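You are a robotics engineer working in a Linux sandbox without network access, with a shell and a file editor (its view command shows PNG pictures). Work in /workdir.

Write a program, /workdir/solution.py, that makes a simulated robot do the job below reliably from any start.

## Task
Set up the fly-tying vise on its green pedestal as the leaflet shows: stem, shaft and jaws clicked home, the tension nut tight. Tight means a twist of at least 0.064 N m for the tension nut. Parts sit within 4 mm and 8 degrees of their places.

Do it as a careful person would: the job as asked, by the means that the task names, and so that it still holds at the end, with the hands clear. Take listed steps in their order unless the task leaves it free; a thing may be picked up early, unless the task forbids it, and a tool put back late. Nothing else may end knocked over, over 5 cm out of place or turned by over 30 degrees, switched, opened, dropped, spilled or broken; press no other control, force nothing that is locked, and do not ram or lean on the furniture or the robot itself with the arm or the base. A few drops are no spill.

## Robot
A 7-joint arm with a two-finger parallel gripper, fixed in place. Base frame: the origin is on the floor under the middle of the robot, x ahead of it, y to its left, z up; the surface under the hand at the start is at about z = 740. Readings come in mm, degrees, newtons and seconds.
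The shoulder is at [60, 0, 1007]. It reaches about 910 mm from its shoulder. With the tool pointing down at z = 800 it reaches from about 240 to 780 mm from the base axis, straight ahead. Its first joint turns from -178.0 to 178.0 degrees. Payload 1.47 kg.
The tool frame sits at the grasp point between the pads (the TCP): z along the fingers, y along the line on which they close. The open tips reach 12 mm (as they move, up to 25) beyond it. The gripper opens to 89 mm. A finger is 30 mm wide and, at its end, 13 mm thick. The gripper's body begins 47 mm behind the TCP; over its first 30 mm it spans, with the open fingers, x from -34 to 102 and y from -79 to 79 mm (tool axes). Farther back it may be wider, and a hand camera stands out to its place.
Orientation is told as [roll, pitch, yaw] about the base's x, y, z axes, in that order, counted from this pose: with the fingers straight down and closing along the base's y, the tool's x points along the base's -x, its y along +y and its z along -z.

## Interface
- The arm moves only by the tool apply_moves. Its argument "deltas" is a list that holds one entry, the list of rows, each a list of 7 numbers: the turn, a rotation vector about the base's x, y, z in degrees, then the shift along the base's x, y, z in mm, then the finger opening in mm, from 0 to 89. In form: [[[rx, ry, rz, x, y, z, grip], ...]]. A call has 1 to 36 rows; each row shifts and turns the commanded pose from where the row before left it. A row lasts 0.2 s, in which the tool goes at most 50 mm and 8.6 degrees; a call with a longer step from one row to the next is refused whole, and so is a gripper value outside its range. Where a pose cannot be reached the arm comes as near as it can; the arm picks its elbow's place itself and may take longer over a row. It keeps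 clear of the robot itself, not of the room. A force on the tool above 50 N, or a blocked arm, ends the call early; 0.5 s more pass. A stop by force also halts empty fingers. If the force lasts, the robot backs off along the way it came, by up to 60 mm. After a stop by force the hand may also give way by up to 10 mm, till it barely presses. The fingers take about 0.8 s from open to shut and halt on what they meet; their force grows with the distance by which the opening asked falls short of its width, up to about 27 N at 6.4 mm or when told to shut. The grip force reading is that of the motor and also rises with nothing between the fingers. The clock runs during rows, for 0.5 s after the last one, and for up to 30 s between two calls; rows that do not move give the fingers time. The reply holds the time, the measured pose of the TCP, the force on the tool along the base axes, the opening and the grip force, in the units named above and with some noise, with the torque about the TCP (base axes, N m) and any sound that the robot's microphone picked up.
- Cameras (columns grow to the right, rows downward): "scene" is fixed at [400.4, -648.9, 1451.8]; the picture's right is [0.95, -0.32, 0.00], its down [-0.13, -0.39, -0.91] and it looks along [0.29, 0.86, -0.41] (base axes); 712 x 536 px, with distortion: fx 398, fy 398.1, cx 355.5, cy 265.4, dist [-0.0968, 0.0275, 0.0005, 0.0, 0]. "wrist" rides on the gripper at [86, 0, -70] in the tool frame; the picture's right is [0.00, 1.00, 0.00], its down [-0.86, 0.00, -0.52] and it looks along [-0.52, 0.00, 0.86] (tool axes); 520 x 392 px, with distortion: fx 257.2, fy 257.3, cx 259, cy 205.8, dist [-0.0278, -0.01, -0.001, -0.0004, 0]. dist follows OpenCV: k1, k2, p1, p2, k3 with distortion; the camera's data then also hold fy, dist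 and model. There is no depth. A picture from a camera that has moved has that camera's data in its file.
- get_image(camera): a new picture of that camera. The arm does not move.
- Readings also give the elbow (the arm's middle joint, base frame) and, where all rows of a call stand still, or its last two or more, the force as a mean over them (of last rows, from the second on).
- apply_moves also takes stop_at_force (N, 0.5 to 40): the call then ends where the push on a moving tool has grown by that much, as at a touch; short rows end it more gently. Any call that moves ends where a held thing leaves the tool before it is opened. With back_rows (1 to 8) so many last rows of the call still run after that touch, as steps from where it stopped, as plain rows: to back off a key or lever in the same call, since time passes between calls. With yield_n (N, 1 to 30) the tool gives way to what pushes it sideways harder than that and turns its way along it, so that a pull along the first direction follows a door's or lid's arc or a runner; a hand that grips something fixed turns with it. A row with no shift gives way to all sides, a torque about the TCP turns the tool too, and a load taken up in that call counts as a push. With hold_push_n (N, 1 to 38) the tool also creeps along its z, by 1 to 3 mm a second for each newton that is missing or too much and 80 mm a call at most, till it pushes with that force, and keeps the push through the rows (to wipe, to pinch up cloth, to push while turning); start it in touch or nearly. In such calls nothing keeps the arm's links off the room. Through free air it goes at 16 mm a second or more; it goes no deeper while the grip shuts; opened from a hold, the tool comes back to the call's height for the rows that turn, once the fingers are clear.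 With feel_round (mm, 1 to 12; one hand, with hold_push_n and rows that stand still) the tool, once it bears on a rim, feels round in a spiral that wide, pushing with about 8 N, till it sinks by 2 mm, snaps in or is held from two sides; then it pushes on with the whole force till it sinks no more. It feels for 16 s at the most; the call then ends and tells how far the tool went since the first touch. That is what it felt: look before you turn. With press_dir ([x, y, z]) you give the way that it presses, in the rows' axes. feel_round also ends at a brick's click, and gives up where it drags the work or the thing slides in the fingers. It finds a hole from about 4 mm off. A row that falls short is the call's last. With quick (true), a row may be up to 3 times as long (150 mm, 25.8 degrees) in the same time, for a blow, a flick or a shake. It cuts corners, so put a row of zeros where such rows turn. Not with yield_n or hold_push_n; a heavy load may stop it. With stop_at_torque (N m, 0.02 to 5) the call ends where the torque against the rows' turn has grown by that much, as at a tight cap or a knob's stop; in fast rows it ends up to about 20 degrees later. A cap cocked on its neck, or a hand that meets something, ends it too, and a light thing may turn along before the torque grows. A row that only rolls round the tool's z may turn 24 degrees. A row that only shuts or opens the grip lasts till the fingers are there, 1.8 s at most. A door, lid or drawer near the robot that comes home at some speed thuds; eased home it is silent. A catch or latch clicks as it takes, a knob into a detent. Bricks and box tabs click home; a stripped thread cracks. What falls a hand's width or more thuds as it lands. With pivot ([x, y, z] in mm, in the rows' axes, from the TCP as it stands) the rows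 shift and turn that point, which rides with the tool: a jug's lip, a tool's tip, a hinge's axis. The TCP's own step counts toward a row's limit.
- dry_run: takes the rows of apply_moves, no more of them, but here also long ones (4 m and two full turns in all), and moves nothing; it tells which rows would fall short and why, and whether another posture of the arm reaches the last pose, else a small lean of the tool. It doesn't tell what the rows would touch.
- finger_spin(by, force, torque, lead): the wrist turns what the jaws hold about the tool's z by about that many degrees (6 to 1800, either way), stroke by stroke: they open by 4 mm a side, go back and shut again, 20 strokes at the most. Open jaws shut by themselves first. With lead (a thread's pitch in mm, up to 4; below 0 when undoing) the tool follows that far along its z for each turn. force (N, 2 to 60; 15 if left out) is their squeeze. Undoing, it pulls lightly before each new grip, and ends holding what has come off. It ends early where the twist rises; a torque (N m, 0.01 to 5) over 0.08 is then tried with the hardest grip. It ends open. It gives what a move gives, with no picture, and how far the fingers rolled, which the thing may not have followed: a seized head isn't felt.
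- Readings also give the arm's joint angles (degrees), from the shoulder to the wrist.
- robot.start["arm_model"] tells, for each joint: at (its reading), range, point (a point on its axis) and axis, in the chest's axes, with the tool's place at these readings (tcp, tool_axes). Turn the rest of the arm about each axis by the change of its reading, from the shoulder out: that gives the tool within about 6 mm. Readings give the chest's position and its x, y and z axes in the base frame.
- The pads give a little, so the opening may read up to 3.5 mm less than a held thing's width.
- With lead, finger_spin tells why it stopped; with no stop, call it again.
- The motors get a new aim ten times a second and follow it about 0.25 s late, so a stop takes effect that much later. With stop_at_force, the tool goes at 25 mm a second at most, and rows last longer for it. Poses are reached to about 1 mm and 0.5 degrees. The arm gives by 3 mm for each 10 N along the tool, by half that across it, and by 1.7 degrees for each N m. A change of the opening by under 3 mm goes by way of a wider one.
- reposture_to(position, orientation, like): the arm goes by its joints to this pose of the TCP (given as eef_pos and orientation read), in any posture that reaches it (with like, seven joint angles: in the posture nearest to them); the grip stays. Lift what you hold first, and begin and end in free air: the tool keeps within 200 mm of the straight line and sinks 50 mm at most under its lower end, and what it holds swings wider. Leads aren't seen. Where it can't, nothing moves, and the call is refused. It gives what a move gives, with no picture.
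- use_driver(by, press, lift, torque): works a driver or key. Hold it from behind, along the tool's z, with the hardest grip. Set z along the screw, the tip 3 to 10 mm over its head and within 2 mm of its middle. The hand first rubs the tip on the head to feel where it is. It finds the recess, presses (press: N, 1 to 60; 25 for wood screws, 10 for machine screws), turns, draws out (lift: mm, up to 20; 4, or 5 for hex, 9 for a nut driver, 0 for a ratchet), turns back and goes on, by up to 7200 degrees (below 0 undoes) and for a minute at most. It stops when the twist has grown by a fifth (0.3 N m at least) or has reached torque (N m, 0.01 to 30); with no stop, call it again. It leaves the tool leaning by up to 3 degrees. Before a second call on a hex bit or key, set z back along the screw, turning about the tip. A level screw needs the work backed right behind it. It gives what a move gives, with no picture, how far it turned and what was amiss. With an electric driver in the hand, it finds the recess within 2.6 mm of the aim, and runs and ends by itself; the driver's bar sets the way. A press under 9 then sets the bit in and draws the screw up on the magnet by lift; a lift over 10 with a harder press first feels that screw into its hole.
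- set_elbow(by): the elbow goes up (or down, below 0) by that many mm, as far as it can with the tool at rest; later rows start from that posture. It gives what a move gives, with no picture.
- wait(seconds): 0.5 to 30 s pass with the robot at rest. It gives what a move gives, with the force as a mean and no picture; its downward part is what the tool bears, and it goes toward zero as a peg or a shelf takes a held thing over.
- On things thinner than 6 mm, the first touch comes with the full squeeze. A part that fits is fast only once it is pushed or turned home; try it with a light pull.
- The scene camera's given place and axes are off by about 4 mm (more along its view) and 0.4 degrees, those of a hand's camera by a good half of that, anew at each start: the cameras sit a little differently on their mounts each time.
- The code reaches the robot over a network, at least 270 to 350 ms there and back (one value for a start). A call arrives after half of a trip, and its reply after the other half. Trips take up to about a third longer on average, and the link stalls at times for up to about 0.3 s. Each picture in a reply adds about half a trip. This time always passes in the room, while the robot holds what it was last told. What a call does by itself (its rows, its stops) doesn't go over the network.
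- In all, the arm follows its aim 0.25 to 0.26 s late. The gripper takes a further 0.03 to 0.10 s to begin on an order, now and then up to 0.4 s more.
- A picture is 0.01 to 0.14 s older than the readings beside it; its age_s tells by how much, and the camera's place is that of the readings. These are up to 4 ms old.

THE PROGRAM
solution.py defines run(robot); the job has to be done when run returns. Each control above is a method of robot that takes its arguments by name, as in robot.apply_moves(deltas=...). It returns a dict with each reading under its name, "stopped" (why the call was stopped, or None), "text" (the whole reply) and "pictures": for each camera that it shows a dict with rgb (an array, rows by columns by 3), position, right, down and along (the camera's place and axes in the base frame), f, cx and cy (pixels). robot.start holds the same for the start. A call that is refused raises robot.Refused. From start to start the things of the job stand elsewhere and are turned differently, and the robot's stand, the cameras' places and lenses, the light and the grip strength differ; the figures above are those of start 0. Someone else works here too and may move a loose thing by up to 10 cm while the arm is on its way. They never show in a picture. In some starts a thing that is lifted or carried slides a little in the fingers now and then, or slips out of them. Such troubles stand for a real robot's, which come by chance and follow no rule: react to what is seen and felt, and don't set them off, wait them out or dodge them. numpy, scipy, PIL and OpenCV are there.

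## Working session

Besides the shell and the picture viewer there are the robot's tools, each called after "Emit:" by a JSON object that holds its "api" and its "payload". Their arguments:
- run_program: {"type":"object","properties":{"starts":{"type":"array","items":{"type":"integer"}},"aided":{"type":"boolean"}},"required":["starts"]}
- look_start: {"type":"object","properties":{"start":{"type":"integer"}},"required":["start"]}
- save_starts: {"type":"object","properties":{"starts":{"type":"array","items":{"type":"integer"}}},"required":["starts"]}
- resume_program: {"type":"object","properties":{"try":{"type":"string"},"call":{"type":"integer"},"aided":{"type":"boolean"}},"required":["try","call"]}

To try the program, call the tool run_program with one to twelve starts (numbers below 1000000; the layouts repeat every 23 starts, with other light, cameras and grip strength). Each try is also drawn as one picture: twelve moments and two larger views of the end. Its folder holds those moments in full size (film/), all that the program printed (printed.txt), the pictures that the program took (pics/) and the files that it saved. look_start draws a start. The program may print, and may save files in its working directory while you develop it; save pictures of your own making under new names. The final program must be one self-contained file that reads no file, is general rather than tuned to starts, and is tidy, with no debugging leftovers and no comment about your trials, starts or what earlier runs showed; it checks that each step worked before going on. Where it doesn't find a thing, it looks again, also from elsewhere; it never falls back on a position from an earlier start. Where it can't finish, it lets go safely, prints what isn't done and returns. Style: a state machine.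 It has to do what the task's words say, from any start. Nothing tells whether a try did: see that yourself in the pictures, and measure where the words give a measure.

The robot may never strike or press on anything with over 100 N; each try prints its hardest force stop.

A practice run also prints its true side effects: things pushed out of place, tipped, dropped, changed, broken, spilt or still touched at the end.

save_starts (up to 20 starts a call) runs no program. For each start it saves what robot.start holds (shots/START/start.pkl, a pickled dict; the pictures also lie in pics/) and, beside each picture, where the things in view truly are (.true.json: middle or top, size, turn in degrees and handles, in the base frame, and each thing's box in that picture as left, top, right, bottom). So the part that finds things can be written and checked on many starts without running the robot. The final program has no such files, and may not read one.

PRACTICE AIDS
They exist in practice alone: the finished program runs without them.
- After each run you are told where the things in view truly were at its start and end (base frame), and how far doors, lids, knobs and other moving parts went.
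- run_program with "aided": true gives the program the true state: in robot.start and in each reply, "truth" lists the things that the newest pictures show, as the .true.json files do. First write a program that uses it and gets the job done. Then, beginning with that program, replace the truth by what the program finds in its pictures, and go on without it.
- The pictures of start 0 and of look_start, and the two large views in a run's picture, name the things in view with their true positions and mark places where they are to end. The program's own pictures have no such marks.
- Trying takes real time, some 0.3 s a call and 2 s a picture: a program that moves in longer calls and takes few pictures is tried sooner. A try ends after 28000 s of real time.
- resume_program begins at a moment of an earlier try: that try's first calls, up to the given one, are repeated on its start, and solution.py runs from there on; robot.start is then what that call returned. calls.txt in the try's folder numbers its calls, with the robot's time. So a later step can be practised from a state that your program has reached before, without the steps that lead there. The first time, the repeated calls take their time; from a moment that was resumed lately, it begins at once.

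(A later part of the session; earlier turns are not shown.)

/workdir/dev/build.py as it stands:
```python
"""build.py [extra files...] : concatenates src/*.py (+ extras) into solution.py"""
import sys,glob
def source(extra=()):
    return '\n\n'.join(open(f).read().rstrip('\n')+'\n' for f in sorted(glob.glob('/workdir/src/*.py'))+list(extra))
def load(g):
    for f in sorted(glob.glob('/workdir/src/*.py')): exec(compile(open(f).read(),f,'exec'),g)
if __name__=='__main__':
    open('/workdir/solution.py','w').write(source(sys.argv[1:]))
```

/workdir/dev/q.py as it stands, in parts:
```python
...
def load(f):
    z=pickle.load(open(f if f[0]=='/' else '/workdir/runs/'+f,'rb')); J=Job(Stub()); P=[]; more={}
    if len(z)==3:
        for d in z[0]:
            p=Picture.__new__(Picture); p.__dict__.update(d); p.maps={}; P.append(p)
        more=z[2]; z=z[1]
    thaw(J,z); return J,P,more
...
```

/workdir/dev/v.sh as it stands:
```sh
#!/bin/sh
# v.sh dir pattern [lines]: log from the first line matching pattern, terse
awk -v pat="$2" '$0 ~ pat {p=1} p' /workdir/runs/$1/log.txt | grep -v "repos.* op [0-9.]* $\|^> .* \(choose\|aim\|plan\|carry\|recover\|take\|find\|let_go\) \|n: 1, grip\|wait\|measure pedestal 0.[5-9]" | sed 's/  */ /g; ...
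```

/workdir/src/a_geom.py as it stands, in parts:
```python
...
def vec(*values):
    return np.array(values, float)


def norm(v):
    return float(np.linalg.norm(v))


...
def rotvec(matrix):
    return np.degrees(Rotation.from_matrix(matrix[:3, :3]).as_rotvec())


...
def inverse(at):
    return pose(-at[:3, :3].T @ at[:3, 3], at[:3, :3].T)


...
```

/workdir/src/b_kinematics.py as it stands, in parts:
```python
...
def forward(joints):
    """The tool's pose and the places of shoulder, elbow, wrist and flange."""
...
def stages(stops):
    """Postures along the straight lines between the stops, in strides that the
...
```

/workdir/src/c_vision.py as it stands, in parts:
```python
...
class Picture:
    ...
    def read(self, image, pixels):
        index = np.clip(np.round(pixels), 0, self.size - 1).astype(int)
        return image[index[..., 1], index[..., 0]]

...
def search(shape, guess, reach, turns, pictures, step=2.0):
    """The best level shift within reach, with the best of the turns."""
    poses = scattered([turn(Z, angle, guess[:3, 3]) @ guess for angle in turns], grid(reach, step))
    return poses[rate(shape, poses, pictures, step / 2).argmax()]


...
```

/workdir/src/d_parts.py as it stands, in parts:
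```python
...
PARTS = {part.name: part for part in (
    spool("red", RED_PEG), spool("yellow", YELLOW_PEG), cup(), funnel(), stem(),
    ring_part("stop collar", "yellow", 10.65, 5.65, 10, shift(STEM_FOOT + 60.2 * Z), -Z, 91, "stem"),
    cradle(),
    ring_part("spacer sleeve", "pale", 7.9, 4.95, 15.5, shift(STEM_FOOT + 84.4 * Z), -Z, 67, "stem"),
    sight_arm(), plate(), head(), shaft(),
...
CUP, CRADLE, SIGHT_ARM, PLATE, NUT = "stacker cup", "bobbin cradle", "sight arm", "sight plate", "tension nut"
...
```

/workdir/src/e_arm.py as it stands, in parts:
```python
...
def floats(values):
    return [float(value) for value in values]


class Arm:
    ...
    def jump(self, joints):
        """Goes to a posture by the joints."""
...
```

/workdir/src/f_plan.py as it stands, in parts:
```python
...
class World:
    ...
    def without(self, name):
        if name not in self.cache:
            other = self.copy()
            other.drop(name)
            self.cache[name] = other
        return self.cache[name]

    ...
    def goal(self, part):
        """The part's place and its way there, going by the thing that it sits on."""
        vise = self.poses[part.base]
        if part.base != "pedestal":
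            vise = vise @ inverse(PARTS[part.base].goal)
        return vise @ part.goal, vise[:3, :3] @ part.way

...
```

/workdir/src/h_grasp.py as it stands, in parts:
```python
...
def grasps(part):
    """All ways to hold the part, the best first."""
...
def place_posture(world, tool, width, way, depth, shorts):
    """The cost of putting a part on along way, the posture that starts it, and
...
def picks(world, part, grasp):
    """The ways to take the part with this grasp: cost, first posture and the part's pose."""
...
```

```bash
cd /workdir/dev; cat > /tmp/a.py <<'E'
exec(open('q.py').read())
import re
seen=set()
for f in sorted(glob.glob('/workdir/runs/0[34]*/log.txt')):
    prev=None
    for l in open(f):
        m=re.search(r" repos  t [\d.]+ (\[.*?\])",l)
        if m: prev=m.group(1)
        if 'REFUSED' in l and 'like' in l:
            q=vec(*eval(re.search(r"'like': array\((\[.*?\])\)",l).group(1)))
            k=tuple(np.round(q/6))
            if k in seen: continue
            seen.add(k); T,(s,e,w,fl)=forward(q)
            print(f.split('/')[3],np.round(q).astype(int),'tcp',np.round(T[:3,3]).astype(int),'el',np.round(e).astype(int),'wr',np.round(w).astype(int),'r %.0f %.0f'%(norm((w-s)[:2]),norm(w-s)),'from',prev,l.split('REFUSED')[1][:22])
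E
OMP_NUM_THREADS=1 python /tmp/a.py | cut -c1-200
```

```text
035_start1 [-79 -36  -1 156  -1  48   0] tcp [ 117 -326  947] el [  35  129 1274] wr [  94 -202 1173] r 205 264 from [354.2, -149.7, 947.0]  it found no way there
035_start1 [-85 -36  -1 156  -1  49   1] tcp [  79 -330  947] el [  48  130 1274] wr [  70 -205 1173] r 206 264 from [-218.3, -182.2, 947.3]  it found no way there
035_start3 [135 -36   3 156   2  48  -2] tcp [-186  222  947] el [ 151  -95 1274] wr [ -94  135 1173] r 205 264 from [128.7, 324.3, 948.0]  it found no way there
035_start3 [115 -36   3 156   2  48  -2] tcp [-96 292 947] el [ 113 -120 1274] wr [ -39  180 1173] r 205 264 from [127.5, 323.9, 947.5]  it found no way there
036_start10 [-58 -46  -3 161  -2  53   2] tcp [ 205 -258  947] el [ -34  145 1249] wr [ 141 -149 1173] r 170 237 from [314.1, -150.2, 946.5]  it found no way there
036_start10 [-63 -50  -2 163  -2  55   2] tcp [ 176 -256  947] el [ -28  169 1236] wr [ 122 -142 1172] r 155 227 from [343.9, -229.4, 964.0]  it found no way there
036_start10 [-64 -51  -2 164  -2  56   2] tcp [ 168 -255  947] el [ -26  175 1231] wr [ 116 -140 1172] r 151 224 from [280.5, -167.1, 947.3]  it found no way there
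036_start2 [-56 -51  -2 164  -2  56   2] tcp [ 204 -235  947] el [ -52  161 1231] wr [ 136 -130 1172] r 150 223 from [302.8, -132.0, 946.9]  it found no way there
036_start5 [ 19  18  52 102 110 -42  80] tcp [ 456  434 1045] el [ 159   78 1277] wr [ 262  408 1214] r 455 500 from [159.0, 719.7, 994.6]  it found no way there
037_start3 [-22  34  17 141 -79 -80 -56] tcp [457 207 969] el [ 257  -64 1221] wr [376 -26 893] r 317 337 from [662.6, 111.2, 829.6]  it found no way there
037_start3 [ 32  43   2  46   6 112  -2] tcp [ 516  330 1011] el [ 262  127 1185] wr [ 549  313 1266] r 580 636 from [471.7, 377.8, 1106.4]  it found no way there
037_start3 [  11   15    0  109  -82   -2 -103] tcp [ 693  208 1019] el [ 185   24 1276] wr [ 506   86 1147] r 454 475 from [429.7, 169.8, 962.1]  it found no way there
037_start3 [ -8  17   6 115 -63  -6 -69] tcp [712  64 974] el [ 197  -14 1271] wr [ 502  -22 1097] r 443 452 from [429.7, 169.8, 962.1]  it found no way there
037_start3 [  20    4   -8  121  -61    1 -134] tcp [ 655  187 1043] el [ 132   18 1295] wr [ 450   82 1160] r 399 427 from [429.7, 169.8, 962.1]  it found no way there
037_start3 [  5   6   8 120 -64  10 -88] tcp [ 660  159 1008] el [ 144   14 1292] wr [ 457   85 1150] r 406 431 from [429.7, 169.8, 962.1]  it found no way there
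037_start3 [ -2   6   7 119 -73  -4 -73] tcp [ 672  141 1048] el [ 143    3 1293] wr [ 468   32 1161] r 409 437 from [429.7, 169.8, 962.1]  it found no way there
037_start3 [ 39  -8 -18 128 -82   9 -90] tcp [ 580  238 1077] el [  76   -8 1304] wr [ 387  119 1199] r 348 397 from [358.6, 132.9, 1011.9]  it found no way there
037_start3 [ 20  -8 -24 131 -73  -2 -50] tcp [ 624   40 1074] el [  72  -18 1304] wr [ 401  -34 1181] r 342 384 from [358.6, 132.9, 1011.9]  it found no way there
037_start3 [ 28 -10 -16 128 -74  14 -83] tcp [ 617  127 1097] el [  66  -14 1304] wr [ 397   60 1213] r 342 399 from [358.6, 132.9, 1011.9]  it found no way there
037_start3 [ 30 -10 -20 122 -64  23 -42] tcp [ 638   80 1129] el [  68  -16 1304] wr [ 407   54 1242] r 351 423 from [358.6, 132.9, 1011.9]  it found no way there
037_start3 [ 24 -16 -20 130 -84  -4 -32] tcp [ 592  120 1149] el [  34  -31 1302] wr [ 377    3 1231] r 317 388 from [358.6, 132.9, 1011.9]  it found no way there
037_start3 [ 17  -2  13 115 -74  10 -78] tcp [ 584  343 1146] el [  94   23 1302] wr [ 392  197 1239] r 386 450 from [428.7, 261.8, 1081.5]  it found no way there
037_start3 [ -9   7  20 102 -68   5 -36] tcp [ 722  166 1194] el [ 147    4 1291] wr [ 491   69 1254] r 436 501 from [428.7, 261.8, 1081.5]  it found no way there
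037_start3 [   2   -6   18  120  -65    2 -108] tcp [ 608  272 1153] el [  80   17 1303] wr [ 404  135 1233] r 369 433 from [428.7, 261.8, 1081.5]  it found no way there
037_start3 [  7  -4  14 116 -66  16 -64] tcp [ 634  229 1156] el [  86   16 1303] wr [ 411  139 1249] r 377 448 from [428.7, 261.8, 1081.5]  it found no way there
037_start3 [  8  -4  12 106 -55  27 -22] tcp [ 659  183 1229] el [  87   15 1303] wr [ 417  134 1306] r 382 485 from [428.7, 261.8, 1081.5]  it found no way there
037_start3 [  35   -3  -10  121  -64   22 -106] tcp [ 611  228 1076] el [  95   13 1302] wr [ 402  155 1208] r 375 426 from [385.3, 191.1, 961.5]  it found no way there
037_start3 [  6  -2  -6 138 -52  -1 -65] tcp [602  65 965] el [ 104   -1 1301] wr [ 397    1 1108] r 337 352 from [385.3, 191.1, 961.5]  it found no way there
037_start3 [  21   -5   -7  135  -55    4 -136] tcp [ 586  180 1010] el [  85    3 1304] wr [ 389   81 1145] r 339 366 from [385.3, 191.1, 961.5]  it found no way there
037_start3 [ 27  -5 -13 128 -57  21 -92] tcp [ 613  127 1031] el [  88    1 1303] wr [ 407   86 1180] r 357 397 from [385.3, 191.1, 961.5]  it found no way there
037_start3 [ 22  -4  -8 121 -47  30 -49] tcp [ 632   95 1064] el [  92    5 1303] wr [ 423   86 1215] r 373 427 from [385.3, 191.1, 961.5]  it found no way there
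037_start3 [  59   -6  -34  126  -74   19 -100] tcp [ 590  240 1066] el [  90   -6 1303] wr [ 390  145 1198] r 360 408 from [394.6, 183.4, 964.2]  it found no way there
037_start3 [ 41  -3 -40 130 -64   6 -60] tcp [ 629   58 1011] el [ 102   -8 1302] wr [ 418    4 1150] r 358 386 from [394.6, 183.4, 964.2]  it found no way there
037_start3 [  45   -8  -29  127  -67   16 -114] tcp [ 614  157 1070] el [  82  -14 1304] wr [ 403   83 1197] r 352 400 from [394.6, 183.4, 964.2]  it found no way there
037_start3 [ 47  -6 -32 126 -63  24 -71] tcp [ 618  124 1041] el [  91   -7 1303] wr [ 410   88 1189] r 361 404 from [394.6, 183.4, 964.2]  it found no way there
037_start3 [ 48 -11 -38 129 -76   9 -57] tcp [ 617  120 1081] el [  75  -32 1303] wr [ 403   35 1197] r 345 394 from [394.6, 183.4, 964.2]  it found no way there
037_start3 [  35   -4  -16  122  -80    4 -103] tcp [ 607  251 1105] el [  93    5 1303] wr [ 412  119 1212] r 372 425 from [395.3, 115.5, 1014.4]  it found no way there
037_start3 [ 29   6 -36 117 -72  -9 -60] tcp [ 691   42 1078] el [ 137    8 1294] wr [ 466  -35 1179] r 408 442 from [395.3, 115.5, 1014.4]  it found no way there
037_start3 [  37   -3  -28  124  -71   -3 -122] tcp [ 636  171 1088] el [ 101    0 1302] wr [ 429   53 1188] r 373 415 from [395.3, 115.5, 1014.4]  it found no way there
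037_start3 [ 33  -1 -24 120 -70  10 -78] tcp [ 660  128 1090] el [ 106    5 1301] wr [ 439   61 1204] r 383 431 from [395.3, 115.5, 1014.4]  it found no way there
037_start3 [ 31  -4 -29 119 -83  -6 -62] tcp [ 654  110 1140] el [  93  -10 1303] wr [ 436    0 1227] r 376 436 from [395.3, 115.5, 1014.4]  it found no way there
037_start3 [  56   -2  -32  120  -69   18 -109] tcp [ 621  235 1087] el [ 101   10 1302] wr [ 411  147 1210] r 381 431 from [402.2, 178.7, 962.0]  it found no way there
037_start3 [ 32   4 -33 128 -60   0 -66] tcp [647  54 983] el [ 132   11 1296] wr [ 437   -3 1123] r 377 395 from [402.2, 178.7, 962.0]  it found no way there
037_start3 [  38   -3  -25  127  -62    9 -125] tcp [ 623  165 1044] el [  99    2 1302] wr [ 416   80 1173] r 365 401 from [402.2, 178.7, 962.0]  it found no way there
037_start3 [ 38  -1 -25 126 -61  18 -81] tcp [ 627  132 1014] el [ 108   10 1301] wr [ 423   85 1165] r 373 405 from [402.2, 178.7, 962.0]  it found no way there
037_start3 [ 35  -4 -28 128 -71   3 -67] tcp [ 630  125 1052] el [  96   -5 1302] wr [ 420   37 1174] r 362 399 from [402.2, 178.7, 962.0]  it found no way there
037_start3 [  -8   -8   21  129  -70   -8 -106] tcp [ 587  234 1092] el [  73   18 1304] wr [ 397   88 1189] r 348 393 from [375.2, 123.1, 1013.6]  it found no way there
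037_start3 [-47  -4  32 128 -58 -22 -69] tcp [ 653   -1 1127] el [  97    2 1302] wr [ 412  -82 1173] r 362 398 from [375.2, 123.1, 1013.6]  it found no way there
037_start3 [ -23   -9   27  130  -60  -13 -134] tcp [ 620  152 1116] el [  72   21 1304] wr [ 403   32 1188] r 344 389 from [375.2, 123.1, 1013.6]  it found no way there
037_start3 [  2  -3  12 120 -44  25 -77] tcp [ 645  116 1077] el [  98   12 1302] wr [ 429   90 1215] r 380 433 from [590.2, 121.5, 1103.2]  it found no way there
037_start3 [ -8  -2  22 110 -35  36 -34] tcp [ 657   93 1131] el [  99   14 1302] wr [ 440   94 1271] r 391 472 from [590.2, 121.5, 1103.2]  it found no way there
037_start3 [  -3   -1   26  120  -66   14 -111] tcp [ 617  252 1077] el [ 103   21 1301] wr [ 412  152 1200] r 384 429 from [402.9, 179.5, 962.4]  it found no way there
037_start3 [-25   6  22 130 -54  -7 -70] tcp [651  52 988] el [ 138  -15 1294] wr [ 436  -25 1107] r 376 389 from [402.9, 179.5, 962.4]  it found no way there
037_start3 [   6   -2    6  128  -56    3 -131] tcp [ 625  168 1043] el [ 101    9 1302] wr [ 417   73 1162] r 364 396 from [402.9, 179.5, 962.4]  it found no way there
037_start3 [ -5   0  18 127 -57  12 -86] tcp [ 627  140 1007] el [ 111   11 1300] wr [ 424   78 1154] r 372 400 from [402.9, 179.5, 962.4]  it found no way there
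037_start3 [-24  -3  28 129 -66  -3 -72] tcp [ 630  130 1045] el [ 100   10 1302] wr [ 421   33 1161] r 362 394 from [402.9, 179.5, 962.4]  it found no way there
037_start3 [  -3   -4   24  127  -64    4 -110] tcp [ 590  258 1061] el [  88   20 1303] wr [ 397  133 1180] r 362 401 from [401.3, 179.3, 963.0]  it found no way there
037_start3 [-41   3  37 130 -51 -11 -71] tcp [ 653   51 1029] el [ 122  -12 1298] wr [ 428  -30 1125] r 369 387 from [401.3, 179.3, 963.0]  it found no way there
037_start3 [ -18   -4   29  128  -56    2 -127] tcp [ 624  172 1062] el [  90   17 1303] wr [ 412   75 1173] r 360 396 from [401.3, 179.3, 963.0]  it found no way there
037_start3 [-15  -3  26 124 -54  14 -84] tcp [ 642  127 1059] el [  98   14 1302] wr [ 425   77 1189] r 373 414 from [401.3, 179.3, 963.0]  it found no way there
037_start3 [-33  -6  36 129 -62  -7 -71] tcp [ 629  131 1075] el [  87   19 1303] wr [ 413   30 1173] r 354 391 from [401.3, 179.3, 963.0]  it found no way there
037_start3 [  16    0    5  120  -67   12 -113] tcp [ 624  245 1074] el [ 109   19 1300] wr [ 420  143 1196] r 388 431 from [409.4, 174.5, 961.5]  it found no way there
037_start3 [-24   9  20 126 -57  -6 -70] tcp [667  51 984] el [ 155  -22 1288] wr [ 454  -30 1104] r 395 407 from [409.4, 174.5, 961.5]  it found no way there
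037_start3 [   5    0    6  126  -59    3 -132] tcp [ 635  169 1039] el [ 112   10 1300] wr [ 428   73 1160] r 375 405 from [409.4, 174.5, 961.5]  it found no way there
037_start3 [ -3   2  15 125 -59  12 -87] tcp [ 638  141 1005] el [ 123   10 1298] wr [ 435   77 1152] r 383 409 from [409.4, 174.5, 961.5]  it found no way there
037_start3 [-21   0  25 126 -69  -3 -72] tcp [ 644  129 1045] el [ 114    4 1300] wr [ 436   29 1161] r 377 407 from [409.4, 174.5, 961.5]  it found no way there
041_start1 [-56 -50  33 158  32  59 -26] tcp [ 348 -105  947] el [ -26  180 1228] wr [ 248  -33 1174] r 191 254 from [490.0, -11.4, 1007.8]  it found no way there
041_start2 [-64 -46  12 152  11  62 -10] tcp [ 262 -229  996] el [  -7  162 1247] wr [ 190 -127 1222] r 182 282 from [395.3, -266.9, 1199.4]  it found no way there
041_start2 [-38   2  43 126  49  21 -20] tcp [631  62 979] el [ 122   -4 1298] wr [ 438   27 1147] r 379 404 from [591.5, 21.3, 941.1]  it found no way there
041_start2 [-37   2  44 128  49  22 -37] tcp [614  84 965] el [ 118    2 1299] wr [ 429   42 1140] r 371 395 from [591.5, 21.3, 941.1]  it found no way there
041_start2 [-30  13  57 128  50  13 -31] tcp [574 254 925] el [ 164   -9 1286] wr [ 413  154 1099] r 385 396 from [591.5, 21.3, 941.1]  it found no way there
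041_start2 [-46   4  41 128  62  24  19] tcp [619 -24 947] el [ 128  -21 1296] wr [ 435  -43 1127] r 377 396 from [591.5, 21.3, 941.1]  it found no way there
041_start2 [-38   4  59 133  54   6 -43] tcp [596 158 945] el [ 126    4 1297] wr [ 400  117 1108] r 360 373 from [591.5, 21.3, 941.1]  it found no way there
041_start2 [-36   1  44 129  49  22   2] tcp [610  98 965] el [ 116    4 1299] wr [ 426   52 1141] r 370 393 from [591.5, 21.3, 941.1]  it found no way there
041_start6 [ 20   4  27 118 102 -22  90] tcp [ 553  302 1037] el [ 116   46 1296] wr [ 337  293 1179] r 403 438 from [587.6, 334.2, 1057.4]  it found no way there
041_start6 [-67 -58  33 140  34  83 -34] tcp [ 358  -68 1057] el [  -1  220 1198] wr [ 258   -1 1285] r 198 341 from [455.3, 3.7, 991.8]  it found no way there
042_start0 [109 -27  16 151 -75  98 -54] tcp [ 125  330 1112] el [  75  -88 1291] wr [ -89  194 1159] r 244 288 from [264.2, 415.7, 1000.2]  it found no way there
042_start0 [ 88  13  47 148 -69 106 164] tcp [ 77 315 922] el [  26  104 1284] wr [-148  216 1000] r 300 300 from [149.1, 287.3, 918.6]  it found no way there
042_start0 [ 65  -7  47 141 -48  96  74] tcp [149 287 969] el [  26   17 1302] wr [ -68  294 1108] r 321 336 from [149.1, 287.3, 918.6]  it found no way there
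042_start0 [ 86   6  33 135 -46 101  84] tcp [104 298 935] el [  37   78 1293] wr [-109  316 1080] r 358 366 from [149.1, 287.3, 918.6]  it found no way there
042_start0 [ 70 -26  53 156 -67  82 -44] tcp [ 125  330 1031] el [ -14  -80 1284] wr [ -91  201 1088] r 252 264 from [148.8, 312.0, 970.1]  it found no way there
042_start0 [109 -28  16 152 -75  97 -24] tcp [ 125  329 1111] el [  75  -92 1290] wr [ -87  190 1157] r 240 284 from [262.2, 311.2, 1004.6]  it found no way there
042_start0 [101 -17  24 155 -73  94 -40] tcp [ 125  330 1032] el [  47  -45 1301] wr [ -91  203 1094] r 253 267 from [250.7, 298.8, 961.6]  it found no way there
042_start0 [ 80  -6  45 155 -73  94   2] tcp [126 329 970] el [  25   15 1302] wr [ -95  215 1040] r 265 267 from [237.4, 341.8, 1024.7]  it found no way there
042_start0 [ 85  -4  40 154 -73  95 -28] tcp [125 331 971] el [  28   20 1302] wr [ -97  219 1041] r 270 272 from [190.0, 264.6, 958.0]  it found no way there
042_start4 [-58 -52  40 146  37  70 -32] tcp [392 -40 997] el [ -19  193 1220] wr [ 283   13 1225] r 224 312 from [433.2, 41.5, 1005.9]  it found no way there
042_start7 [-61 -51  34 113  35 100 -36] tcp [ 388   61 1177] el [ -12  190 1225] wr [ 270   84 1406] r 226 458 from [385.9, 60.4, 1255.7]  it found no way there
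042_start8 [126  25 -10 110 -54  62 -54] tcp [-36 540 874] el [ -33  144 1250] wr [-156  417 1066] r 470 474 from [-13.6, 584.3, 789.1]  it found no way there
```

```bash
cd /workdir/dev; ls ../runs/042_start0/film | head -20; python - <<'E'
import cv2,glob
fs=sorted(glob.glob('/workdir/runs/042_start0/film/*'))
im=cv2.imread(fs[9]); print(im.shape); cv2.imwrite('v.png',im)
E
```

```text
00_0s.png
01_65s.png
02_129s.png
03_204s.png
04_323s.png
05_501s.png
06_776s.png
07_961s.png
08_1186s.png
09_1463s.png
10_1901s.png
11_2261s.png
(400, 640, 3)
```

View /workdir/dev/v.png

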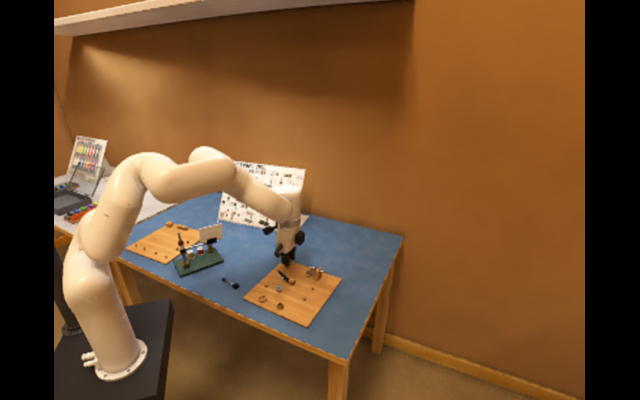

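```bash
cd /workdir/dev; python - <<'E'
import cv2,glob
ims=[cv2.resize(cv2.imread('/workdir/runs/042_start%d/pics/000_scene.png'%k)[:, :300],None,fx=1.2,fy=1.2) for k in (0,4,7,8)]
import numpy as np
cv2.imwrite('v.png',(255*(np.hstack(ims)/255.)**.6).astype('uint8'))
E
```

```text
(no output)
```

View /workdir/dev/v.png

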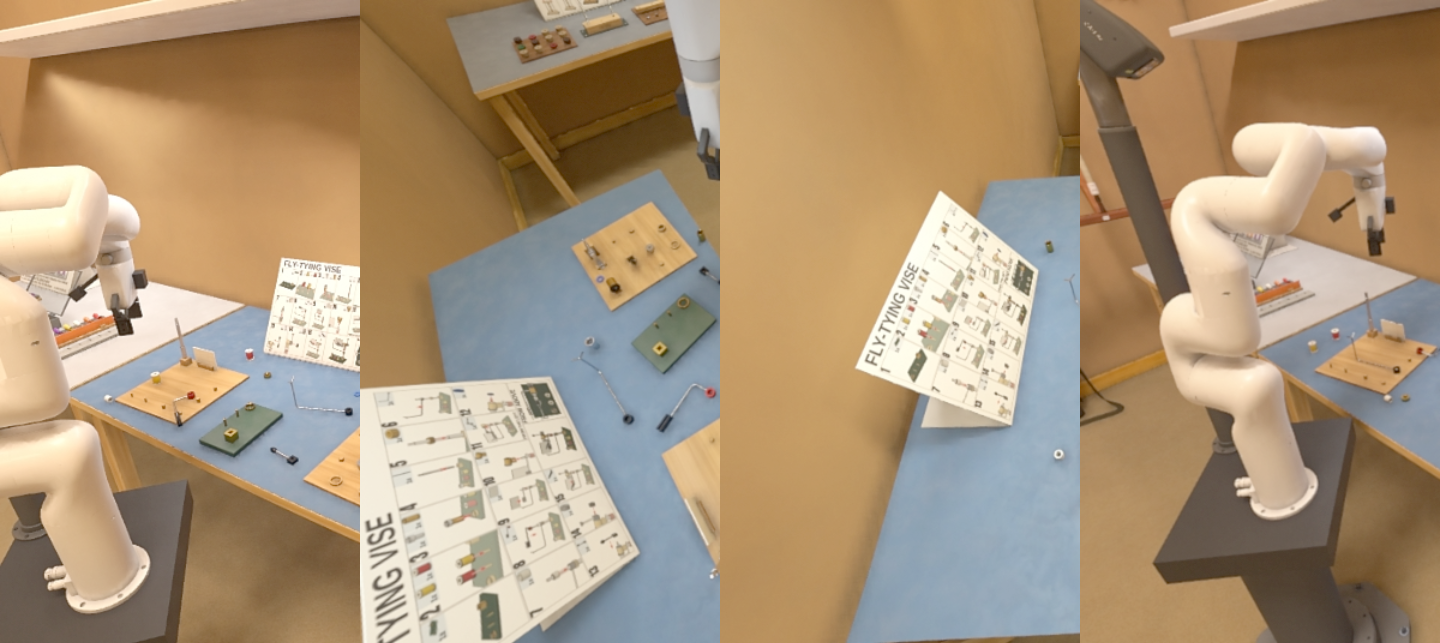

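```bash
cd /workdir/dev; cat > /tmp/a.py <<'E'
exec(open('q.py').read())
for k,px in ((0,[(25,441),(80,482)]),(8,[(118,372),(168,413)])):
    j=json.load(open('/workdir/runs/042_start%d/pics/000_scene.json'%k))
    K=np.array([[j['f'],0,j['cx']],[0,j['fy'],j['cy']],[0,0,1]])
    A=np.c_[j['right'],j['down'],j['along']]
    def ray(p): return A@np.r_[cv2.undistortPoints(np.float64([[p]]),K,np.array(j['dist']))[0,0],1]
    for p in px:
        r=ray(p); print(k,j['position']+r*(745-j['position'][2])/r[2])
    if k==8:
        foot=j['position']+ray(px[0])*(745-j['position'][2])/ray(px[0])[2]
        for p in [(32,108),(47,108),(16,108),(20,55),(66,55),(0,10)]:
            r=ray(p); t=norm((foot-j['position'])[:2])/norm(r[:2]); print(p,j['position']+r*t)
E
OMP_NUM_THREADS=1 python /tmp/a.py; for k in 1 2 3 5 6 10; do python -c "
import json;print(json.load(open('/workdir/runs/041_start$k/pics/000_scene.json'))['position'],end=' ')"; done; for k in 0 4 7 8 11 12; do python -c "
import json;print(json.load(open('/workdir/runs/042_start$k/pics/000_scene.json'))['position'],end=' ')"; done
```

```text
0 [-114.81  158.78  745.  ]
0 [ 36.97   6.84 745.  ]
8 [-126.32  146.02  745.  ]
8 [ 50.24 -12.81 745.  ]
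(32, 108) [-101.32  162.02 1408.81]
(47, 108) [ -81.04  174.22 1406.79]
(16, 108) [-121.72  149.05 1410.82]
(20, 55) [ -92.14  167.63 1498.92]
(66, 55) [ -29.98  202.01 1498.58]
(0, 10) [ -95.53  165.57 1566.74]
[400.1, 499.7, 1451.1] [220.5, -649.2, 1294.5] [399.9, 499.9, 1291.0] [399.8, 649.4, 1291.2] [400.0, 649.7, 1451.1] [50.9, 499.4, 1291.5] [400.4, -648.9, 1451.8] [220.1, 499.5, 1451.1] [50.5, 649.5, 1451.2] [400.1, -648.9, 1454.6] [399.7, 649.2, 1294.2] [400.5, -499.0, 1454.6] 
```

```bash
cd /workdir/dev; cat > /tmp/a.py <<'E'
exec(open('q.py').read())
cks=sorted(glob.glob('/workdir/runs/042_start11/ck*.pkl'))
for f in cks:
    J,_,_=load(f)
    if NUT in J.world.mounted: break
print(f); w=J.world; part=PARTS['jaws']; goal,way=w.goal(part); wo=w.without('jaws')
for n in w.mounted: print(n,((inverse(w.poses['pedestal'])@w.poses[n])[:3,3]-PARTS[n].goal[:3,3]).round(1),rotvec(inverse(w.poses['pedestal'])@w.poses[n]@inverse(PARTS[n].goal)).round(1)) if n in('shaft','head',PLATE,CRADLE) else 0
k=0
for g in grasps(part):
    if not g.fitting: continue
    pl=place_posture(wo,goal@g.tool,g.width,way,part.depth,(-2,)); pk=list(picks(w,part,g))
    if pl or (pk and k<6):
        k+=1
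        if k<22: print('%.2f'%g.cost,g.width,g.tool[:3,3].round(1),'z',g.tool[:3,2].round(2),'x',g.tool[:3,0].round(2),'place',pl and round(pl[0],1),'pick',[round(p[0],1) for p in pk])
print(k)
E
OMP_NUM_THREADS=1 python /tmp/a.py
```

```text
/workdir/runs/042_start11/ck0922.pkl
bobbin cradle [ 0.8 -0.6 -0.3] [-1.  -4.1 -0.2]
sight plate [ 0.4  0.3 -5.7] [ 0.  -4.1  0.3]
head [-0.7  0.6 -0.2] [-0.6 -1.2 -0.1]
shaft [-1.3  0.5 -1. ] [-0.  -2.  -0.1]
0.08 17.9 [-17.5  -3.1  24.2] z [ 0.  0. -1.] x [-1.  0.  0.] place 0.0 pick []
0.08 17.9 [-17.5  -3.1  24.2] z [ 0.  0. -1.] x [1. 0. 0.] place None pick [np.float64(0.0)]
0.16 17.9 [-15.9  -3.1  25. ] z [-0.09  0.   -1.  ] x [-1.    0.    0.09] place 0.0 pick []
0.16 17.9 [-15.9  -3.1  25. ] z [-0.09  0.   -1.  ] x [ 1.    0.   -0.09] place None pick [np.float64(0.0)]
0.16 17.9 [-18.9  -3.1  23.3] z [ 0.09  0.   -1.  ] x [1.   0.   0.09] place None pick [np.float64(0.0)]
0.18 17.9 [-17.5  -3.1  20.2] z [ 0.  0. -1.] x [-1.  0.  0.] place 0.0 pick []
0.25 17.9 [-22.5  -3.1  24.2] z [ 0.  0. -1.] x [-1.  0.  0.] place 0.0 pick []
0.25 17.9 [-14.2  -3.1  25.7] z [-0.17  0.   -0.98] x [-0.98  0.    0.17] place 0.0 pick []
0.26 17.9 [-16.3  -3.1  21. ] z [-0.09  0.   -1.  ] x [-1.    0.    0.09] place 0.0 pick []
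0.33 17.9 [-17.5  -3.1  14.2] z [ 0.  0. -1.] x [-1.  0.  0.] place 0.0 pick []
0.33 17.9 [-20.9  -3.1  25.4] z [-0.09  0.   -1.  ] x [-1.    0.    0.09] place 0.0 pick []
0.33 17.9 [-23.9  -3.1  22.9] z [ 0.09  0.   -1.  ] x [-1.    0.   -0.09] place 0.0 pick []
0.35 17.9 [-22.5  -3.1  20.2] z [ 0.  0. -1.] x [-1.  0.  0.] place 0.0 pick []
0.35 17.9 [-14.9  -3.1  21.7] z [-0.17  0.   -0.98] x [-0.98  0.    0.17] place 0.0 pick []
0.41 17.9 [-16.8  -3.1  15. ] z [-0.09  0.   -1.  ] x [-1.    0.    0.09] place 0.0 pick []
0.41 17.9 [-19.1  -3.1  26.5] z [-0.17  0.   -0.98] x [-0.98  0.    0.17] place 0.1 pick []
0.43 17.9 [-21.3  -3.1  21.4] z [-0.09  0.   -1.  ] x [-1.    0.    0.09] place 0.0 pick []
0.43 17.9 [-23.6  -3.1  18.9] z [ 0.09  0.   -1.  ] x [-1.    0.   -0.09] place 0.0 pick []
0.50 17.9 [-22.5  -3.1  14.2] z [ 0.  0. -1.] x [-1.  0.  0.] place 0.0 pick []
0.50 17.9 [-15.9  -3.1  15.8] z [-0.17  0.   -0.98] x [-0.98  0.    0.17] place 0.0 pick []
0.51 17.9 [-19.8  -3.1  22.6] z [-0.17  0.   -0.98] x [-0.98  0.    0.17] place 0.0 pick []
48
```

```bash
cd /workdir/dev; grep -H "SETBACK.*slipped" ../runs/03[5-9]*/log.txt ../runs/04*/log.txt | sed 's|../runs/||; s|/log.txt:! SETBACK||' | cut -c1-70; for d in ../runs/04[12]*; do echo -n "$(basename $d) $(grep -c 'slid True' $d/log.txt)/$(grep -c ' slid ' $d/log.txt) "; done; echo; grep -B6 -A3 "SETBACK.*slipped" ../runs/042_start12/log.txt | cut -c1-220; ./v.sh 042_start12 "SETBACK.*slipped" 200 | grep -E "close|hunt|plan" | head -5
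```

```text
036_start6 401 take stacker cup it slipped out of the fingers
041_start10 245 carry stacker cup it slipped out of the fingers
042_start12 575 carry sight arm it slipped out of the fingers
042_start4 1317 put_on sight plate it slipped out of the fingers
041_start1 0/23 041_start10 5/25 041_start2 0/26 041_start3 1/25 041_start5 1/20 041_start6 3/29 042_start0 2/17 042_start11 0/28 042_start12 0/18 042_start4 0/23 042_start7 0/9 042_start8 1/15 
   570 apply {stop_at_force: 2, sum: [0.2, 0.2, -7.7], n: 12, grip: 28.7} t 989.8 [249.7, 559.4, 773.2] F [-0.3, 0.3, 0.4] op 28.5 stopped in row 11: the force on the tool changed by as much as was asked; the commanded p
   571 apply {sum: [0.0, 0.0, 0.0], n: 1, grip: 0.0} t 991.2 [249.6, 559.7, 773.5] F [-0.1, 0.1, 0.0] op 18.7 
   573 apply {stop_at_force: 8, sum: [0.0, 0.0, 45.0], n: 16, grip: 0.0} t 995.8 [249.1, 558.9, 819.4] F [0.4, -0.4, 0.3] op 18.7 left -63.5 side [ 114.2 -291.2   -2.2] 
> 573 carry sight arm cpu 57
   574 repos  t 997.1 [248.6, 560.5, 867.7] F [1.1, -0.1, 0.2] op 17.1 
   575 repos  t 998.2 [254.4, 558.6, 873.0] F [1.0, -0.3, 1.6] op 0.0 stopped: the held thing left the tool; the commanded pose is now the measured one ELBOW 284 [ 37. -14.   4. 124.   1.  70.  16.]
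! SETBACK 575 carry sight arm it slipped out of the fingers
> 575 recover sight arm cpu 57
   576 wait {seconds: 0.5} t 999.5 [250.2, 557.9, 870.2] F [0.1, 0.6, 0.2] op 0.0 left -11.9 side [ 113.  -290.5   -2.2] 
   577 apply {sum: [0.0, 0.0, 0.0], n: 1, grip: 9.0} t 1000.8 [250.2, 557.9, 870.1] F [-0.2, 0.2, 0.0] op 7.9 
> 596 hunt sight arm cpu 58
 hunt ['sight arm'] ['[183.8 574.7 761.1] r[107.8 138.9 -6.5]']
 close sight arm 0.62 [183.6 575. 762.8] r[108.1 138.8 -6.3] moved [-0.3 0.2 1.6] tilt 174 err [-0.3 0.2 -0.2] 3
 plan park g2.5 c2.8 lean 59/30 short 0 w 19.7 [ 0. -14.7 -12.2] r[-46.7 46.7 80.9] 6s
 close sight arm 0.60 [122.7 610.9 786.9] r[-84.5 -37.6 41.6] moved [-0.1 0.3 -0.1] tilt 90 err [0.7 0.9 0. ] 3
```

```bash
cd /workdir/dev; for d in ../runs/04[12]*; do echo -n "$(basename $d) "; awk '/> .* carry sight plate/{p=1} p&&/ slid /{printf "%s", $0; q=1} q&&/hold_push/{match($0,/left [-0-9.]*/); printf " %s", substr($0,RSTART,RLENGTH); n++} n>=2||(q&&/let_go/){exit}' $d/log.txt; grep "measure sight plate.*rel" $d/log.txt | tail -1 | sed 's/measure sight plate//; s/  */ /g' | cut -c1-120; echo; done | grep -v '^$'
```

```text
041_start1  slid False true [ 0.9 -0.3 -1. ] 0.90 left -0.4 0.61 moved [1.1 0.4 1.4] [-0.6 -0.5 -0.1] rel [-0.3 1.8 -5.8] r[-0.2 -4.2 -0.8] err [ 0.5 0. -0.9] 3
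041_start10  slid False true [-0.3  0.1  0.1] 0.89 left 0.3 0.62 moved [-0.3 0.3 0.8] [0.5 0.9 0.3] rel [-0.1 -0.1 -6. ] r[-0.1 -4.3 0.9] err [-0.2 0.9 -1. ] 3
041_start2  slid False true [ 0.2  0.5 -0.6] 0.88 left 0.1 0.69 moved [-0.1 -0.1 1.2] [ 0. -0. 0.1] rel [-0.6 -0.5 -5.3] r[-0.3 -4.2 0.3] err [-0.5 0.6 -1.4] 3
041_start3  slid False true [-0.2 -0.5  0.4] 0.83 left 0.7 left 0.6 0.64 moved [0.7 1.8 1.1] [-0.3 -0.3 0.7] rel [-1.8 -0.1 -5.8] r[-0.3 -4.4 0.7] err [-0.5 -0.2 -0.9] 3
041_start5  slid False true [ 1.4 -0.1 -0.3] 0.79 left -0.1 0.61 moved [-0.7 0.5 1.3] [ 1.8 -0.9 0.2] rel [ 0.4 -0.4 -4.9] r[-2. -4.1 0.4] err [-0.4 0.6 0. ] 3
041_start6  slid False true [-0.1  0.4  4. ] 0.84 left 3.0 left 2.6 0.63 moved [0.2 0.7 1. ] [-0.3 -0.1 0.2] rel [-0.4 1. -5.4] r[-0.2 -4.5 0.3] err [ 0.3 -0. -0.5] 3
042_start0  slid False true [ 0.6  0.3 -0.3] 0.81 left 0.8 left 0.8 0.63 moved [-0.5 -0.1 0.2] [-1.2 0.1 0.1] rel [ 0.6 0.5 -6.1] r[ 0.2 -4.2 -0.1] err [-0.8 0.3 -2.2] 3
042_start11  slid False true [-1.4 -0.1  1. ] 0.86 left -0.1 0.63 moved [0.6 0.4 0.8] [ 0.5 -0.9 0.1] rel [-0.4 0.1 -5.4] r[ 0.1 -4.1 0.3] err [ 0.3 0.1 -0.5] 3
042_start12  slid False true [ 0.1 -0.3  0.2] 0.77 left 0.3 0.63 moved [-0.6 -0.8 0.9] [-0.3 1.3 -0.3] rel [-1.2 -0.4 -5.4] r[ 0.2 -4. 0.5] err [-0.5 0.1 -0.4] 3
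042_start4  slid False true [-0.4  0.   2.8] 0.82 left 4.7 left 4.7 0.14 moved [-1.1 7.2 7.8] [ 2.3 2.4 -1.3] rel [ 0.3 -19.6 2.3] r[-0.8 -6.2 8.6] err [-56.2 32.5 144.2] 6
042_start7 
042_start8  slid False true [0.4 0.  2.1] 0.78 left 3.1 left 2.5 0.15 moved [-1.2 1. 16.7] [ 2.6 -2.3 0.3] rel [ -0.2 -85.7 10.2] r[-5.9 -3.1 46.5] err [-152.3 -22.9 164. ] 6
```

```bash
cd /workdir/dev; cat > x_mast.py <<'E'
def run(robot):
    arm=Arm(robot)
    def go(q):
        for s in stages([arm.joints,q]): arm.jump(s)
    def sweep(q,j1s):
        last=None
        for a in j1s:
            q=vec(a,*q[1:])
            try: go(q); last=q
            except Setback as e: break
        else: e='all'
        f=lambda q:'J1 %.0f el %s wr %s'%(q[0],forward(q)[1][1].round(),forward(q)[1][2].round()) if q is not None else None
        print(q[1:4],'ok',f(last),'| end',f(q))
    go(vec(70,0,0,80,0,70,0))
    sweep(vec(0,10,0,80,0,70,0),range(80,170,4)); go(vec(70,10,0,80,0,70,0))
    sweep(vec(0,25,0,70,0,70,0),range(80,170,3)); go(vec(70,25,0,70,0,70,0))
    sweep(vec(0,40,0,50,0,70,0),range(80,170,3)); go(vec(70,40,0,50,0,70,0))
    go(vec(70,-30,0,140,0,40,0))
    sweep(vec(0,-30,0,140,0,40,0),range(80,170,3)); go(vec(70,-30,0,140,0,40,0))
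    go(vec(20,-50,0,140,0,60,0))
    sweep(vec(0,-50,0,140,0,60,0),range(10,-100,-4)); go(vec(20,-50,0,140,0,60,0))
    sweep(vec(0,-50,0,140,0,60,0),range(20,100,8))
E
python build.py x_mast.py
```

```text
(no output)
```

Emit:
{"api": "run_program", "payload": {"starts": [0,3], "aided": true}}

```text
start 0: the program ran to its end; ended at 116 s after 88 calls; force stops 0; side effects: none; picture: runs/043_start0/film.png
truly, at the start (base frame, mm): vise pedestal middle [276.0, 355.0, 759.0], turned -133.0 degrees; thread spool middle [294.0, 720.0, 754.0], turned 2.0 degrees; thread spool middle [40.0, 641.0, 762.0], turned -149.0 degrees; stacker cup middle [620.0, 366.0, 756.0], turned -18.0 degrees; stacker funnel middle [538.0, 3.0, 766.0], turned -96.0 degrees; stop collar middle [342.0, 593.0, 745.0], turned 34.0 degrees; bobbin cradle middle [471.0, 379.0, 784.0], turned -29.0 degrees; spacer sleeve middle [-76.0, 592.0, 747.0], turned 43.0 degrees; sight plate arm middle [137.0, 473.0, 759.0], turned 105.0 degrees; sight plate middle [172.0, 685.0, 779.0], turned -42.0 degrees; vise head middle [578.0, 254.0, 769.0], turned -137.0 degrees; friction washer middle [570.0, 426.0, 742.0], turned 97.0 degrees; crank handle middle [363.0, 230.0, 746.0], turned 40.0 degrees; vise stem middle [109.0, 728.0, 824.0], turned -42.0 degrees; rotary shaft middle [667.0, 160.0, 770.0], turned -137.0 degrees; tension nut middle [522.0, 132.0, 761.0], turned -47.0 degrees
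truly, at the end (base frame, mm): vise pedestal middle [276.0, 355.0, 759.0], turned -133.0 degrees; thread spool middle [294.0, 720.0, 754.0], turned 2.0 degrees; thread spool middle [40.0, 641.0, 762.0], turned -149.0 degrees; stacker cup middle [620.0, 366.0, 756.0], turned -18.0 degrees; stacker funnel middle [538.0, 3.0, 766.0], turned -96.0 degrees; stop collar middle [342.0, 593.0, 745.0], turned 34.0 degrees; bobbin cradle middle [471.0, 379.0, 784.0], turned -29.0 degrees; spacer sleeve middle [-76.0, 592.0, 747.0], turned 43.0 degrees; sight plate arm middle [137.0, 473.0, 759.0], turned 105.0 degrees; sight plate middle [172.0, 685.0, 779.0], turned -42.0 degrees; vise head middle [578.0, 254.0, 769.0], turned -137.0 degrees; friction washer middle [570.0, 426.0, 742.0], turned 97.0 degrees; crank handle middle [363.0, 230.0, 746.0], turned 40.0 degrees; vise stem middle [109.0, 728.0, 824.0], turned -42.0 degrees; rotary shaft middle [667.0, 160.0, 770.0], turned -137.0 degrees; tension nut middle [522.0, 132.0, 761.0], turned -47.0 degrees
[10.  0. 80.] ok J1 112 el [  22.   95. 1286.] wr [-107.  413. 1364.] | end J1 116 el [  15.   92. 1286.] wr [-135.  400. 1364.]
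[25.  0. 70.] ok J1 113 el [  -7.  158. 1250.] wr [-143.  478. 1298.] | end J1 116 el [ -15.  154. 1250.] wr [-168.  467. 1298.]
[40.  0. 50.] ok J1 128 el [ -81.  180. 1198.] wr [-292.  450. 1275.] | end J1 131 el [ -90.  172. 1198.] wr [-315.  431. 1275.]
[-30.   0. 140.] ok J1 107 el [  90.  -97. 1287.] wr [ -12.  237. 1243.] | end J1 110 el [  95.  -95. 1287.] wr [ -25.  232. 1243.]
[-50.   0. 140.] ok J1 -50 el [ -63.  146. 1236.] wr [ 158. -116. 1313.] | end J1 -54 el [ -52.  154. 1236.] wr [ 149. -123. 1313.]
[-50.   0. 140.] ok J1 92 el [  67. -191. 1236.] wr [  55.  152. 1313.] | end J1 92 el [  67. -191. 1236.] wr [  55.  152. 1313.]

start 3: the program ran to its end; ended at 116 s after 89 calls; force stops 0; side effects: none; picture: runs/043_start3/film.png
truly, at the start (base frame, mm): vise pedestal middle [484.0, 348.0, 759.0], turned -115.0 degrees; thread spool middle [85.0, 608.0, 754.0], turned 56.0 degrees; thread spool middle [345.0, 498.0, 762.0], turned 65.0 degrees; stacker cup middle [469.0, 131.0, 756.0], turned -133.0 degrees; stacker funnel middle [435.0, 170.0, 758.0], turned -108.0 degrees; stop collar middle [150.0, 707.0, 745.0], turned 122.0 degrees; bobbin cradle middle [349.0, 236.0, 784.0], turned 98.0 degrees; spacer sleeve middle [221.0, 602.0, 756.0], turned -40.0 degrees; sight plate arm middle [46.0, 431.0, 751.0], turned -44.0 degrees; sight plate middle [307.0, 609.0, 779.0], turned -50.0 degrees; vise head middle [666.0, 199.0, 769.0], turned -139.0 degrees; friction washer middle [696.0, -51.0, 750.0], turned 148.0 degrees; crank handle middle [750.0, 197.0, 750.0], turned 103.0 degrees; vise stem middle [251.0, 660.0, 824.0], turned -50.0 degrees; rotary shaft middle [751.0, 102.0, 770.0], turned -139.0 degrees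; tension nut middle [606.0, 79.0, 761.0], turned -49.0 degrees
truly, at the end (base frame, mm): vise pedestal middle [484.0, 348.0, 759.0], turned -115.0 degrees; thread spool middle [85.0, 608.0, 754.0], turned 56.0 degrees; thread spool middle [345.0, 498.0, 762.0], turned 65.0 degrees; stacker cup middle [469.0, 131.0, 756.0], turned -133.0 degrees; stacker funnel middle [435.0, 170.0, 758.0], turned -108.0 degrees; stop collar middle [150.0, 707.0, 745.0], turned 122.0 degrees; bobbin cradle middle [349.0, 236.0, 784.0], turned 98.0 degrees; spacer sleeve middle [221.0, 602.0, 756.0], turned -40.0 degrees; sight plate arm middle [46.0, 431.0, 751.0], turned -44.0 degrees; sight plate middle [307.0, 609.0, 779.0], turned -50.0 degrees; vise head middle [666.0, 199.0, 769.0], turned -139.0 degrees; friction washer middle [696.0, -51.0, 750.0], turned 148.0 degrees; crank handle middle [750.0, 197.0, 750.0], turned 103.0 degrees; vise stem middle [251.0, 660.0, 824.0], turned -50.0 degrees; rotary shaft middle [751.0, 102.0, 770.0], turned -139.0 degrees; tension nut middle [606.0, 79.0, 761.0], turned -49.0 degrees
[10.  0. 80.] ok J1 112 el [  22.   95. 1286.] wr [-107.  413. 1364.] | end J1 116 el [  15.   92. 1286.] wr [-135.  400. 1364.]
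[25.  0. 70.] ok J1 113 el [  -7.  158. 1250.] wr [-143.  478. 1298.] | end J1 116 el [ -15.  154. 1250.] wr [-168.  467. 1298.]
[40.  0. 50.] ok J1 128 el [ -81.  180. 1198.] wr [-292.  450. 1275.] | end J1 131 el [ -90.  172. 1198.] wr [-315.  431. 1275.]
[-30.   0. 140.] ok J1 107 el [  90.  -97. 1287.] wr [ -12.  237. 1243.] | end J1 110 el [  95.  -95. 1287.] wr [ -25.  232. 1243.]
[-50.   0. 140.] ok J1 -50 el [ -63.  146. 1236.] wr [ 158. -116. 1313.] | end J1 -54 el [ -52.  154. 1236.] wr [ 149. -123. 1313.]
[-50.   0. 140.] ok J1 92 el [  67. -191. 1236.] wr [  55.  152. 1313.] | end J1 92 el [  67. -191. 1236.] wr [  55.  152. 1313.]
```

```bash
cd /workdir/dev; cat > x_mast.py <<'E'
def run(robot):
    arm=Arm(robot)
    def go(q):
        for s in stages([arm.joints,q]): arm.jump(s)
    def sweep(q,j1s):
        for a in j1s:
            q=vec(a,*q[1:])
            try: go(q)
            except Setback as e:
                T=forward(vec(a+10*np.sign(j1s.step),*q[1:]))[0]; row=np.r_[rotvec(T@inverse(arm.tool)),(T-arm.tool)[:3,3]]/4
                print(a,e,robot.dry_run(deltas=[[floats([*row,89])]*4])['text'][:400]); break
    go(vec(70,0,0,80,0,70,0))
    sweep(vec(0,10,0,80,0,70,0),range(108,170,4)); go(vec(70,10,0,80,0,70,0))
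    go(vec(70,-30,0,140,0,40,0))
    sweep(vec(0,-30,0,140,0,40,0),range(104,170,3)); go(vec(70,-30,0,140,0,40,0))
    go(vec(20,-50,0,140,0,60,0))
    sweep(vec(0,-50,0,140,0,60,0),range(-46,-100,-4))
    print(robot.start['arm_model'])
E
python build.py x_mast.py
```

```text
(no output)
```

Emit:
{"api": "resume_program", "payload": {"try": "043_start0", "call": 1, "aided": true}}

```text
start 0: the program ran to its end; ended at 29 s after 18 calls; force stops 0; side effects: none; picture: runs/044_start0/film.png
truly, at the start (base frame, mm): vise pedestal middle [276.0, 355.0, 759.0], turned -133.0 degrees; thread spool middle [294.0, 720.0, 754.0], turned 2.0 degrees; thread spool middle [40.0, 641.0, 762.0], turned -149.0 degrees; stacker cup middle [620.0, 366.0, 756.0], turned -18.0 degrees; stacker funnel middle [538.0, 3.0, 766.0], turned -96.0 degrees; stop collar middle [342.0, 593.0, 745.0], turned 34.0 degrees; bobbin cradle middle [471.0, 379.0, 784.0], turned -29.0 degrees; spacer sleeve middle [-76.0, 592.0, 747.0], turned 43.0 degrees; sight plate arm middle [137.0, 473.0, 759.0], turned 105.0 degrees; sight plate middle [172.0, 685.0, 779.0], turned -42.0 degrees; vise head middle [578.0, 254.0, 769.0], turned -137.0 degrees; friction washer middle [570.0, 426.0, 742.0], turned 97.0 degrees; crank handle middle [363.0, 230.0, 746.0], turned 40.0 degrees; vise stem middle [109.0, 728.0, 824.0], turned -42.0 degrees; rotary shaft middle [667.0, 160.0, 770.0], turned -137.0 degrees; tension nut middle [522.0, 132.0, 761.0], turned -47.0 degrees
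truly, at the end (base frame, mm): vise pedestal middle [276.0, 355.0, 759.0], turned -133.0 degrees; thread spool middle [294.0, 720.0, 754.0], turned 2.0 degrees; stacker cup middle [620.0, 366.0, 756.0], turned -18.0 degrees; stacker funnel middle [538.0, 3.0, 766.0], turned -96.0 degrees; stop collar middle [342.0, 593.0, 745.0], turned 34.0 degrees; bobbin cradle middle [471.0, 379.0, 784.0], turned -29.0 degrees; sight plate arm middle [137.0, 473.0, 759.0], turned 105.0 degrees; sight plate middle [172.0, 685.0, 779.0], turned -42.0 degrees; vise head middle [578.0, 254.0, 769.0], turned -137.0 degrees; crank handle middle [363.0, 230.0, 746.0], turned 40.0 degrees; vise stem middle [109.0, 728.0, 824.0], turned -42.0 degrees; rotary shaft middle [667.0, 160.0, 770.0], turned -137.0 degrees; tension nut middle [522.0, 132.0, 761.0], turned -47.0 degrees; vise jaw middle [551.0, 176.0, 768.0], turned -137.0 degrees
116 the arm refused a move (it found no way there; nothing moved) every row is in reach
110 the arm refused a move (it found no way there; nothing moved) every row is in reach
-54 the arm refused a move (it found no way there; nothing moved) every row is in reach
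{'at': [89.75, 4.42, 0.64, 106.67, -0.06, 68.9, -89.58], 'range': [[-175.0, 175.0], [-116.0, 118.0], [-175.0, 175.0], [-3.0, 181.0], [-175.0, 175.0], [-95.0, 178.0], [-175.0, 175.0]], 'point': [[60.0, 0.0, 0.0], [60.0, 0.0, 0.0], [60.1, 22.6, 292.1], [59.8, 74.9, 288.1], [57.4, 422.4, 237.1], [57.4, 422.4, 237.1], [56.9, 498.4, 140.1]], 'axis': [[0.0, 0.0, 1.0], [-1.0, 0.0044, 0.0], [0.0003, 0.0771, 0.997], [-1.0, -0.0066, 0.0009], [-0.0065, 0.933, -0.3599], [-1.0, -0.007, -0.0001], [0.0001, 0.0001, -1.0]], 'slides': [False, False, False, False, False, False, False], 'tcp': [56.9, 498.4, -9.7], 'tool_axes': [[-1.0, 0.0003, -0.0001], [0.0003, 1.0, 0.0001], [0.0001, 0.0001, -1.0]]}
```

```bash
cd /workdir/dev; python - <<'E'
import cv2,glob
import numpy as np
ims=[cv2.imread(f)[:, :356] for f in ['/workdir/runs/041_start2/pics/000_scene.png','/workdir/runs/042_start12/pics/000_scene.png']]
fs=sorted(glob.glob('/workdir/runs/043_start0/film/*'))
ims+=[cv2.resize(cv2.imread(fs[k])[:,54:320],(356,536)) for k in (3,5)]
cv2.imwrite('v.png',(255*(np.hstack(ims)/255.)**.6).astype('uint8'))
E
```

```text
(no output)
```

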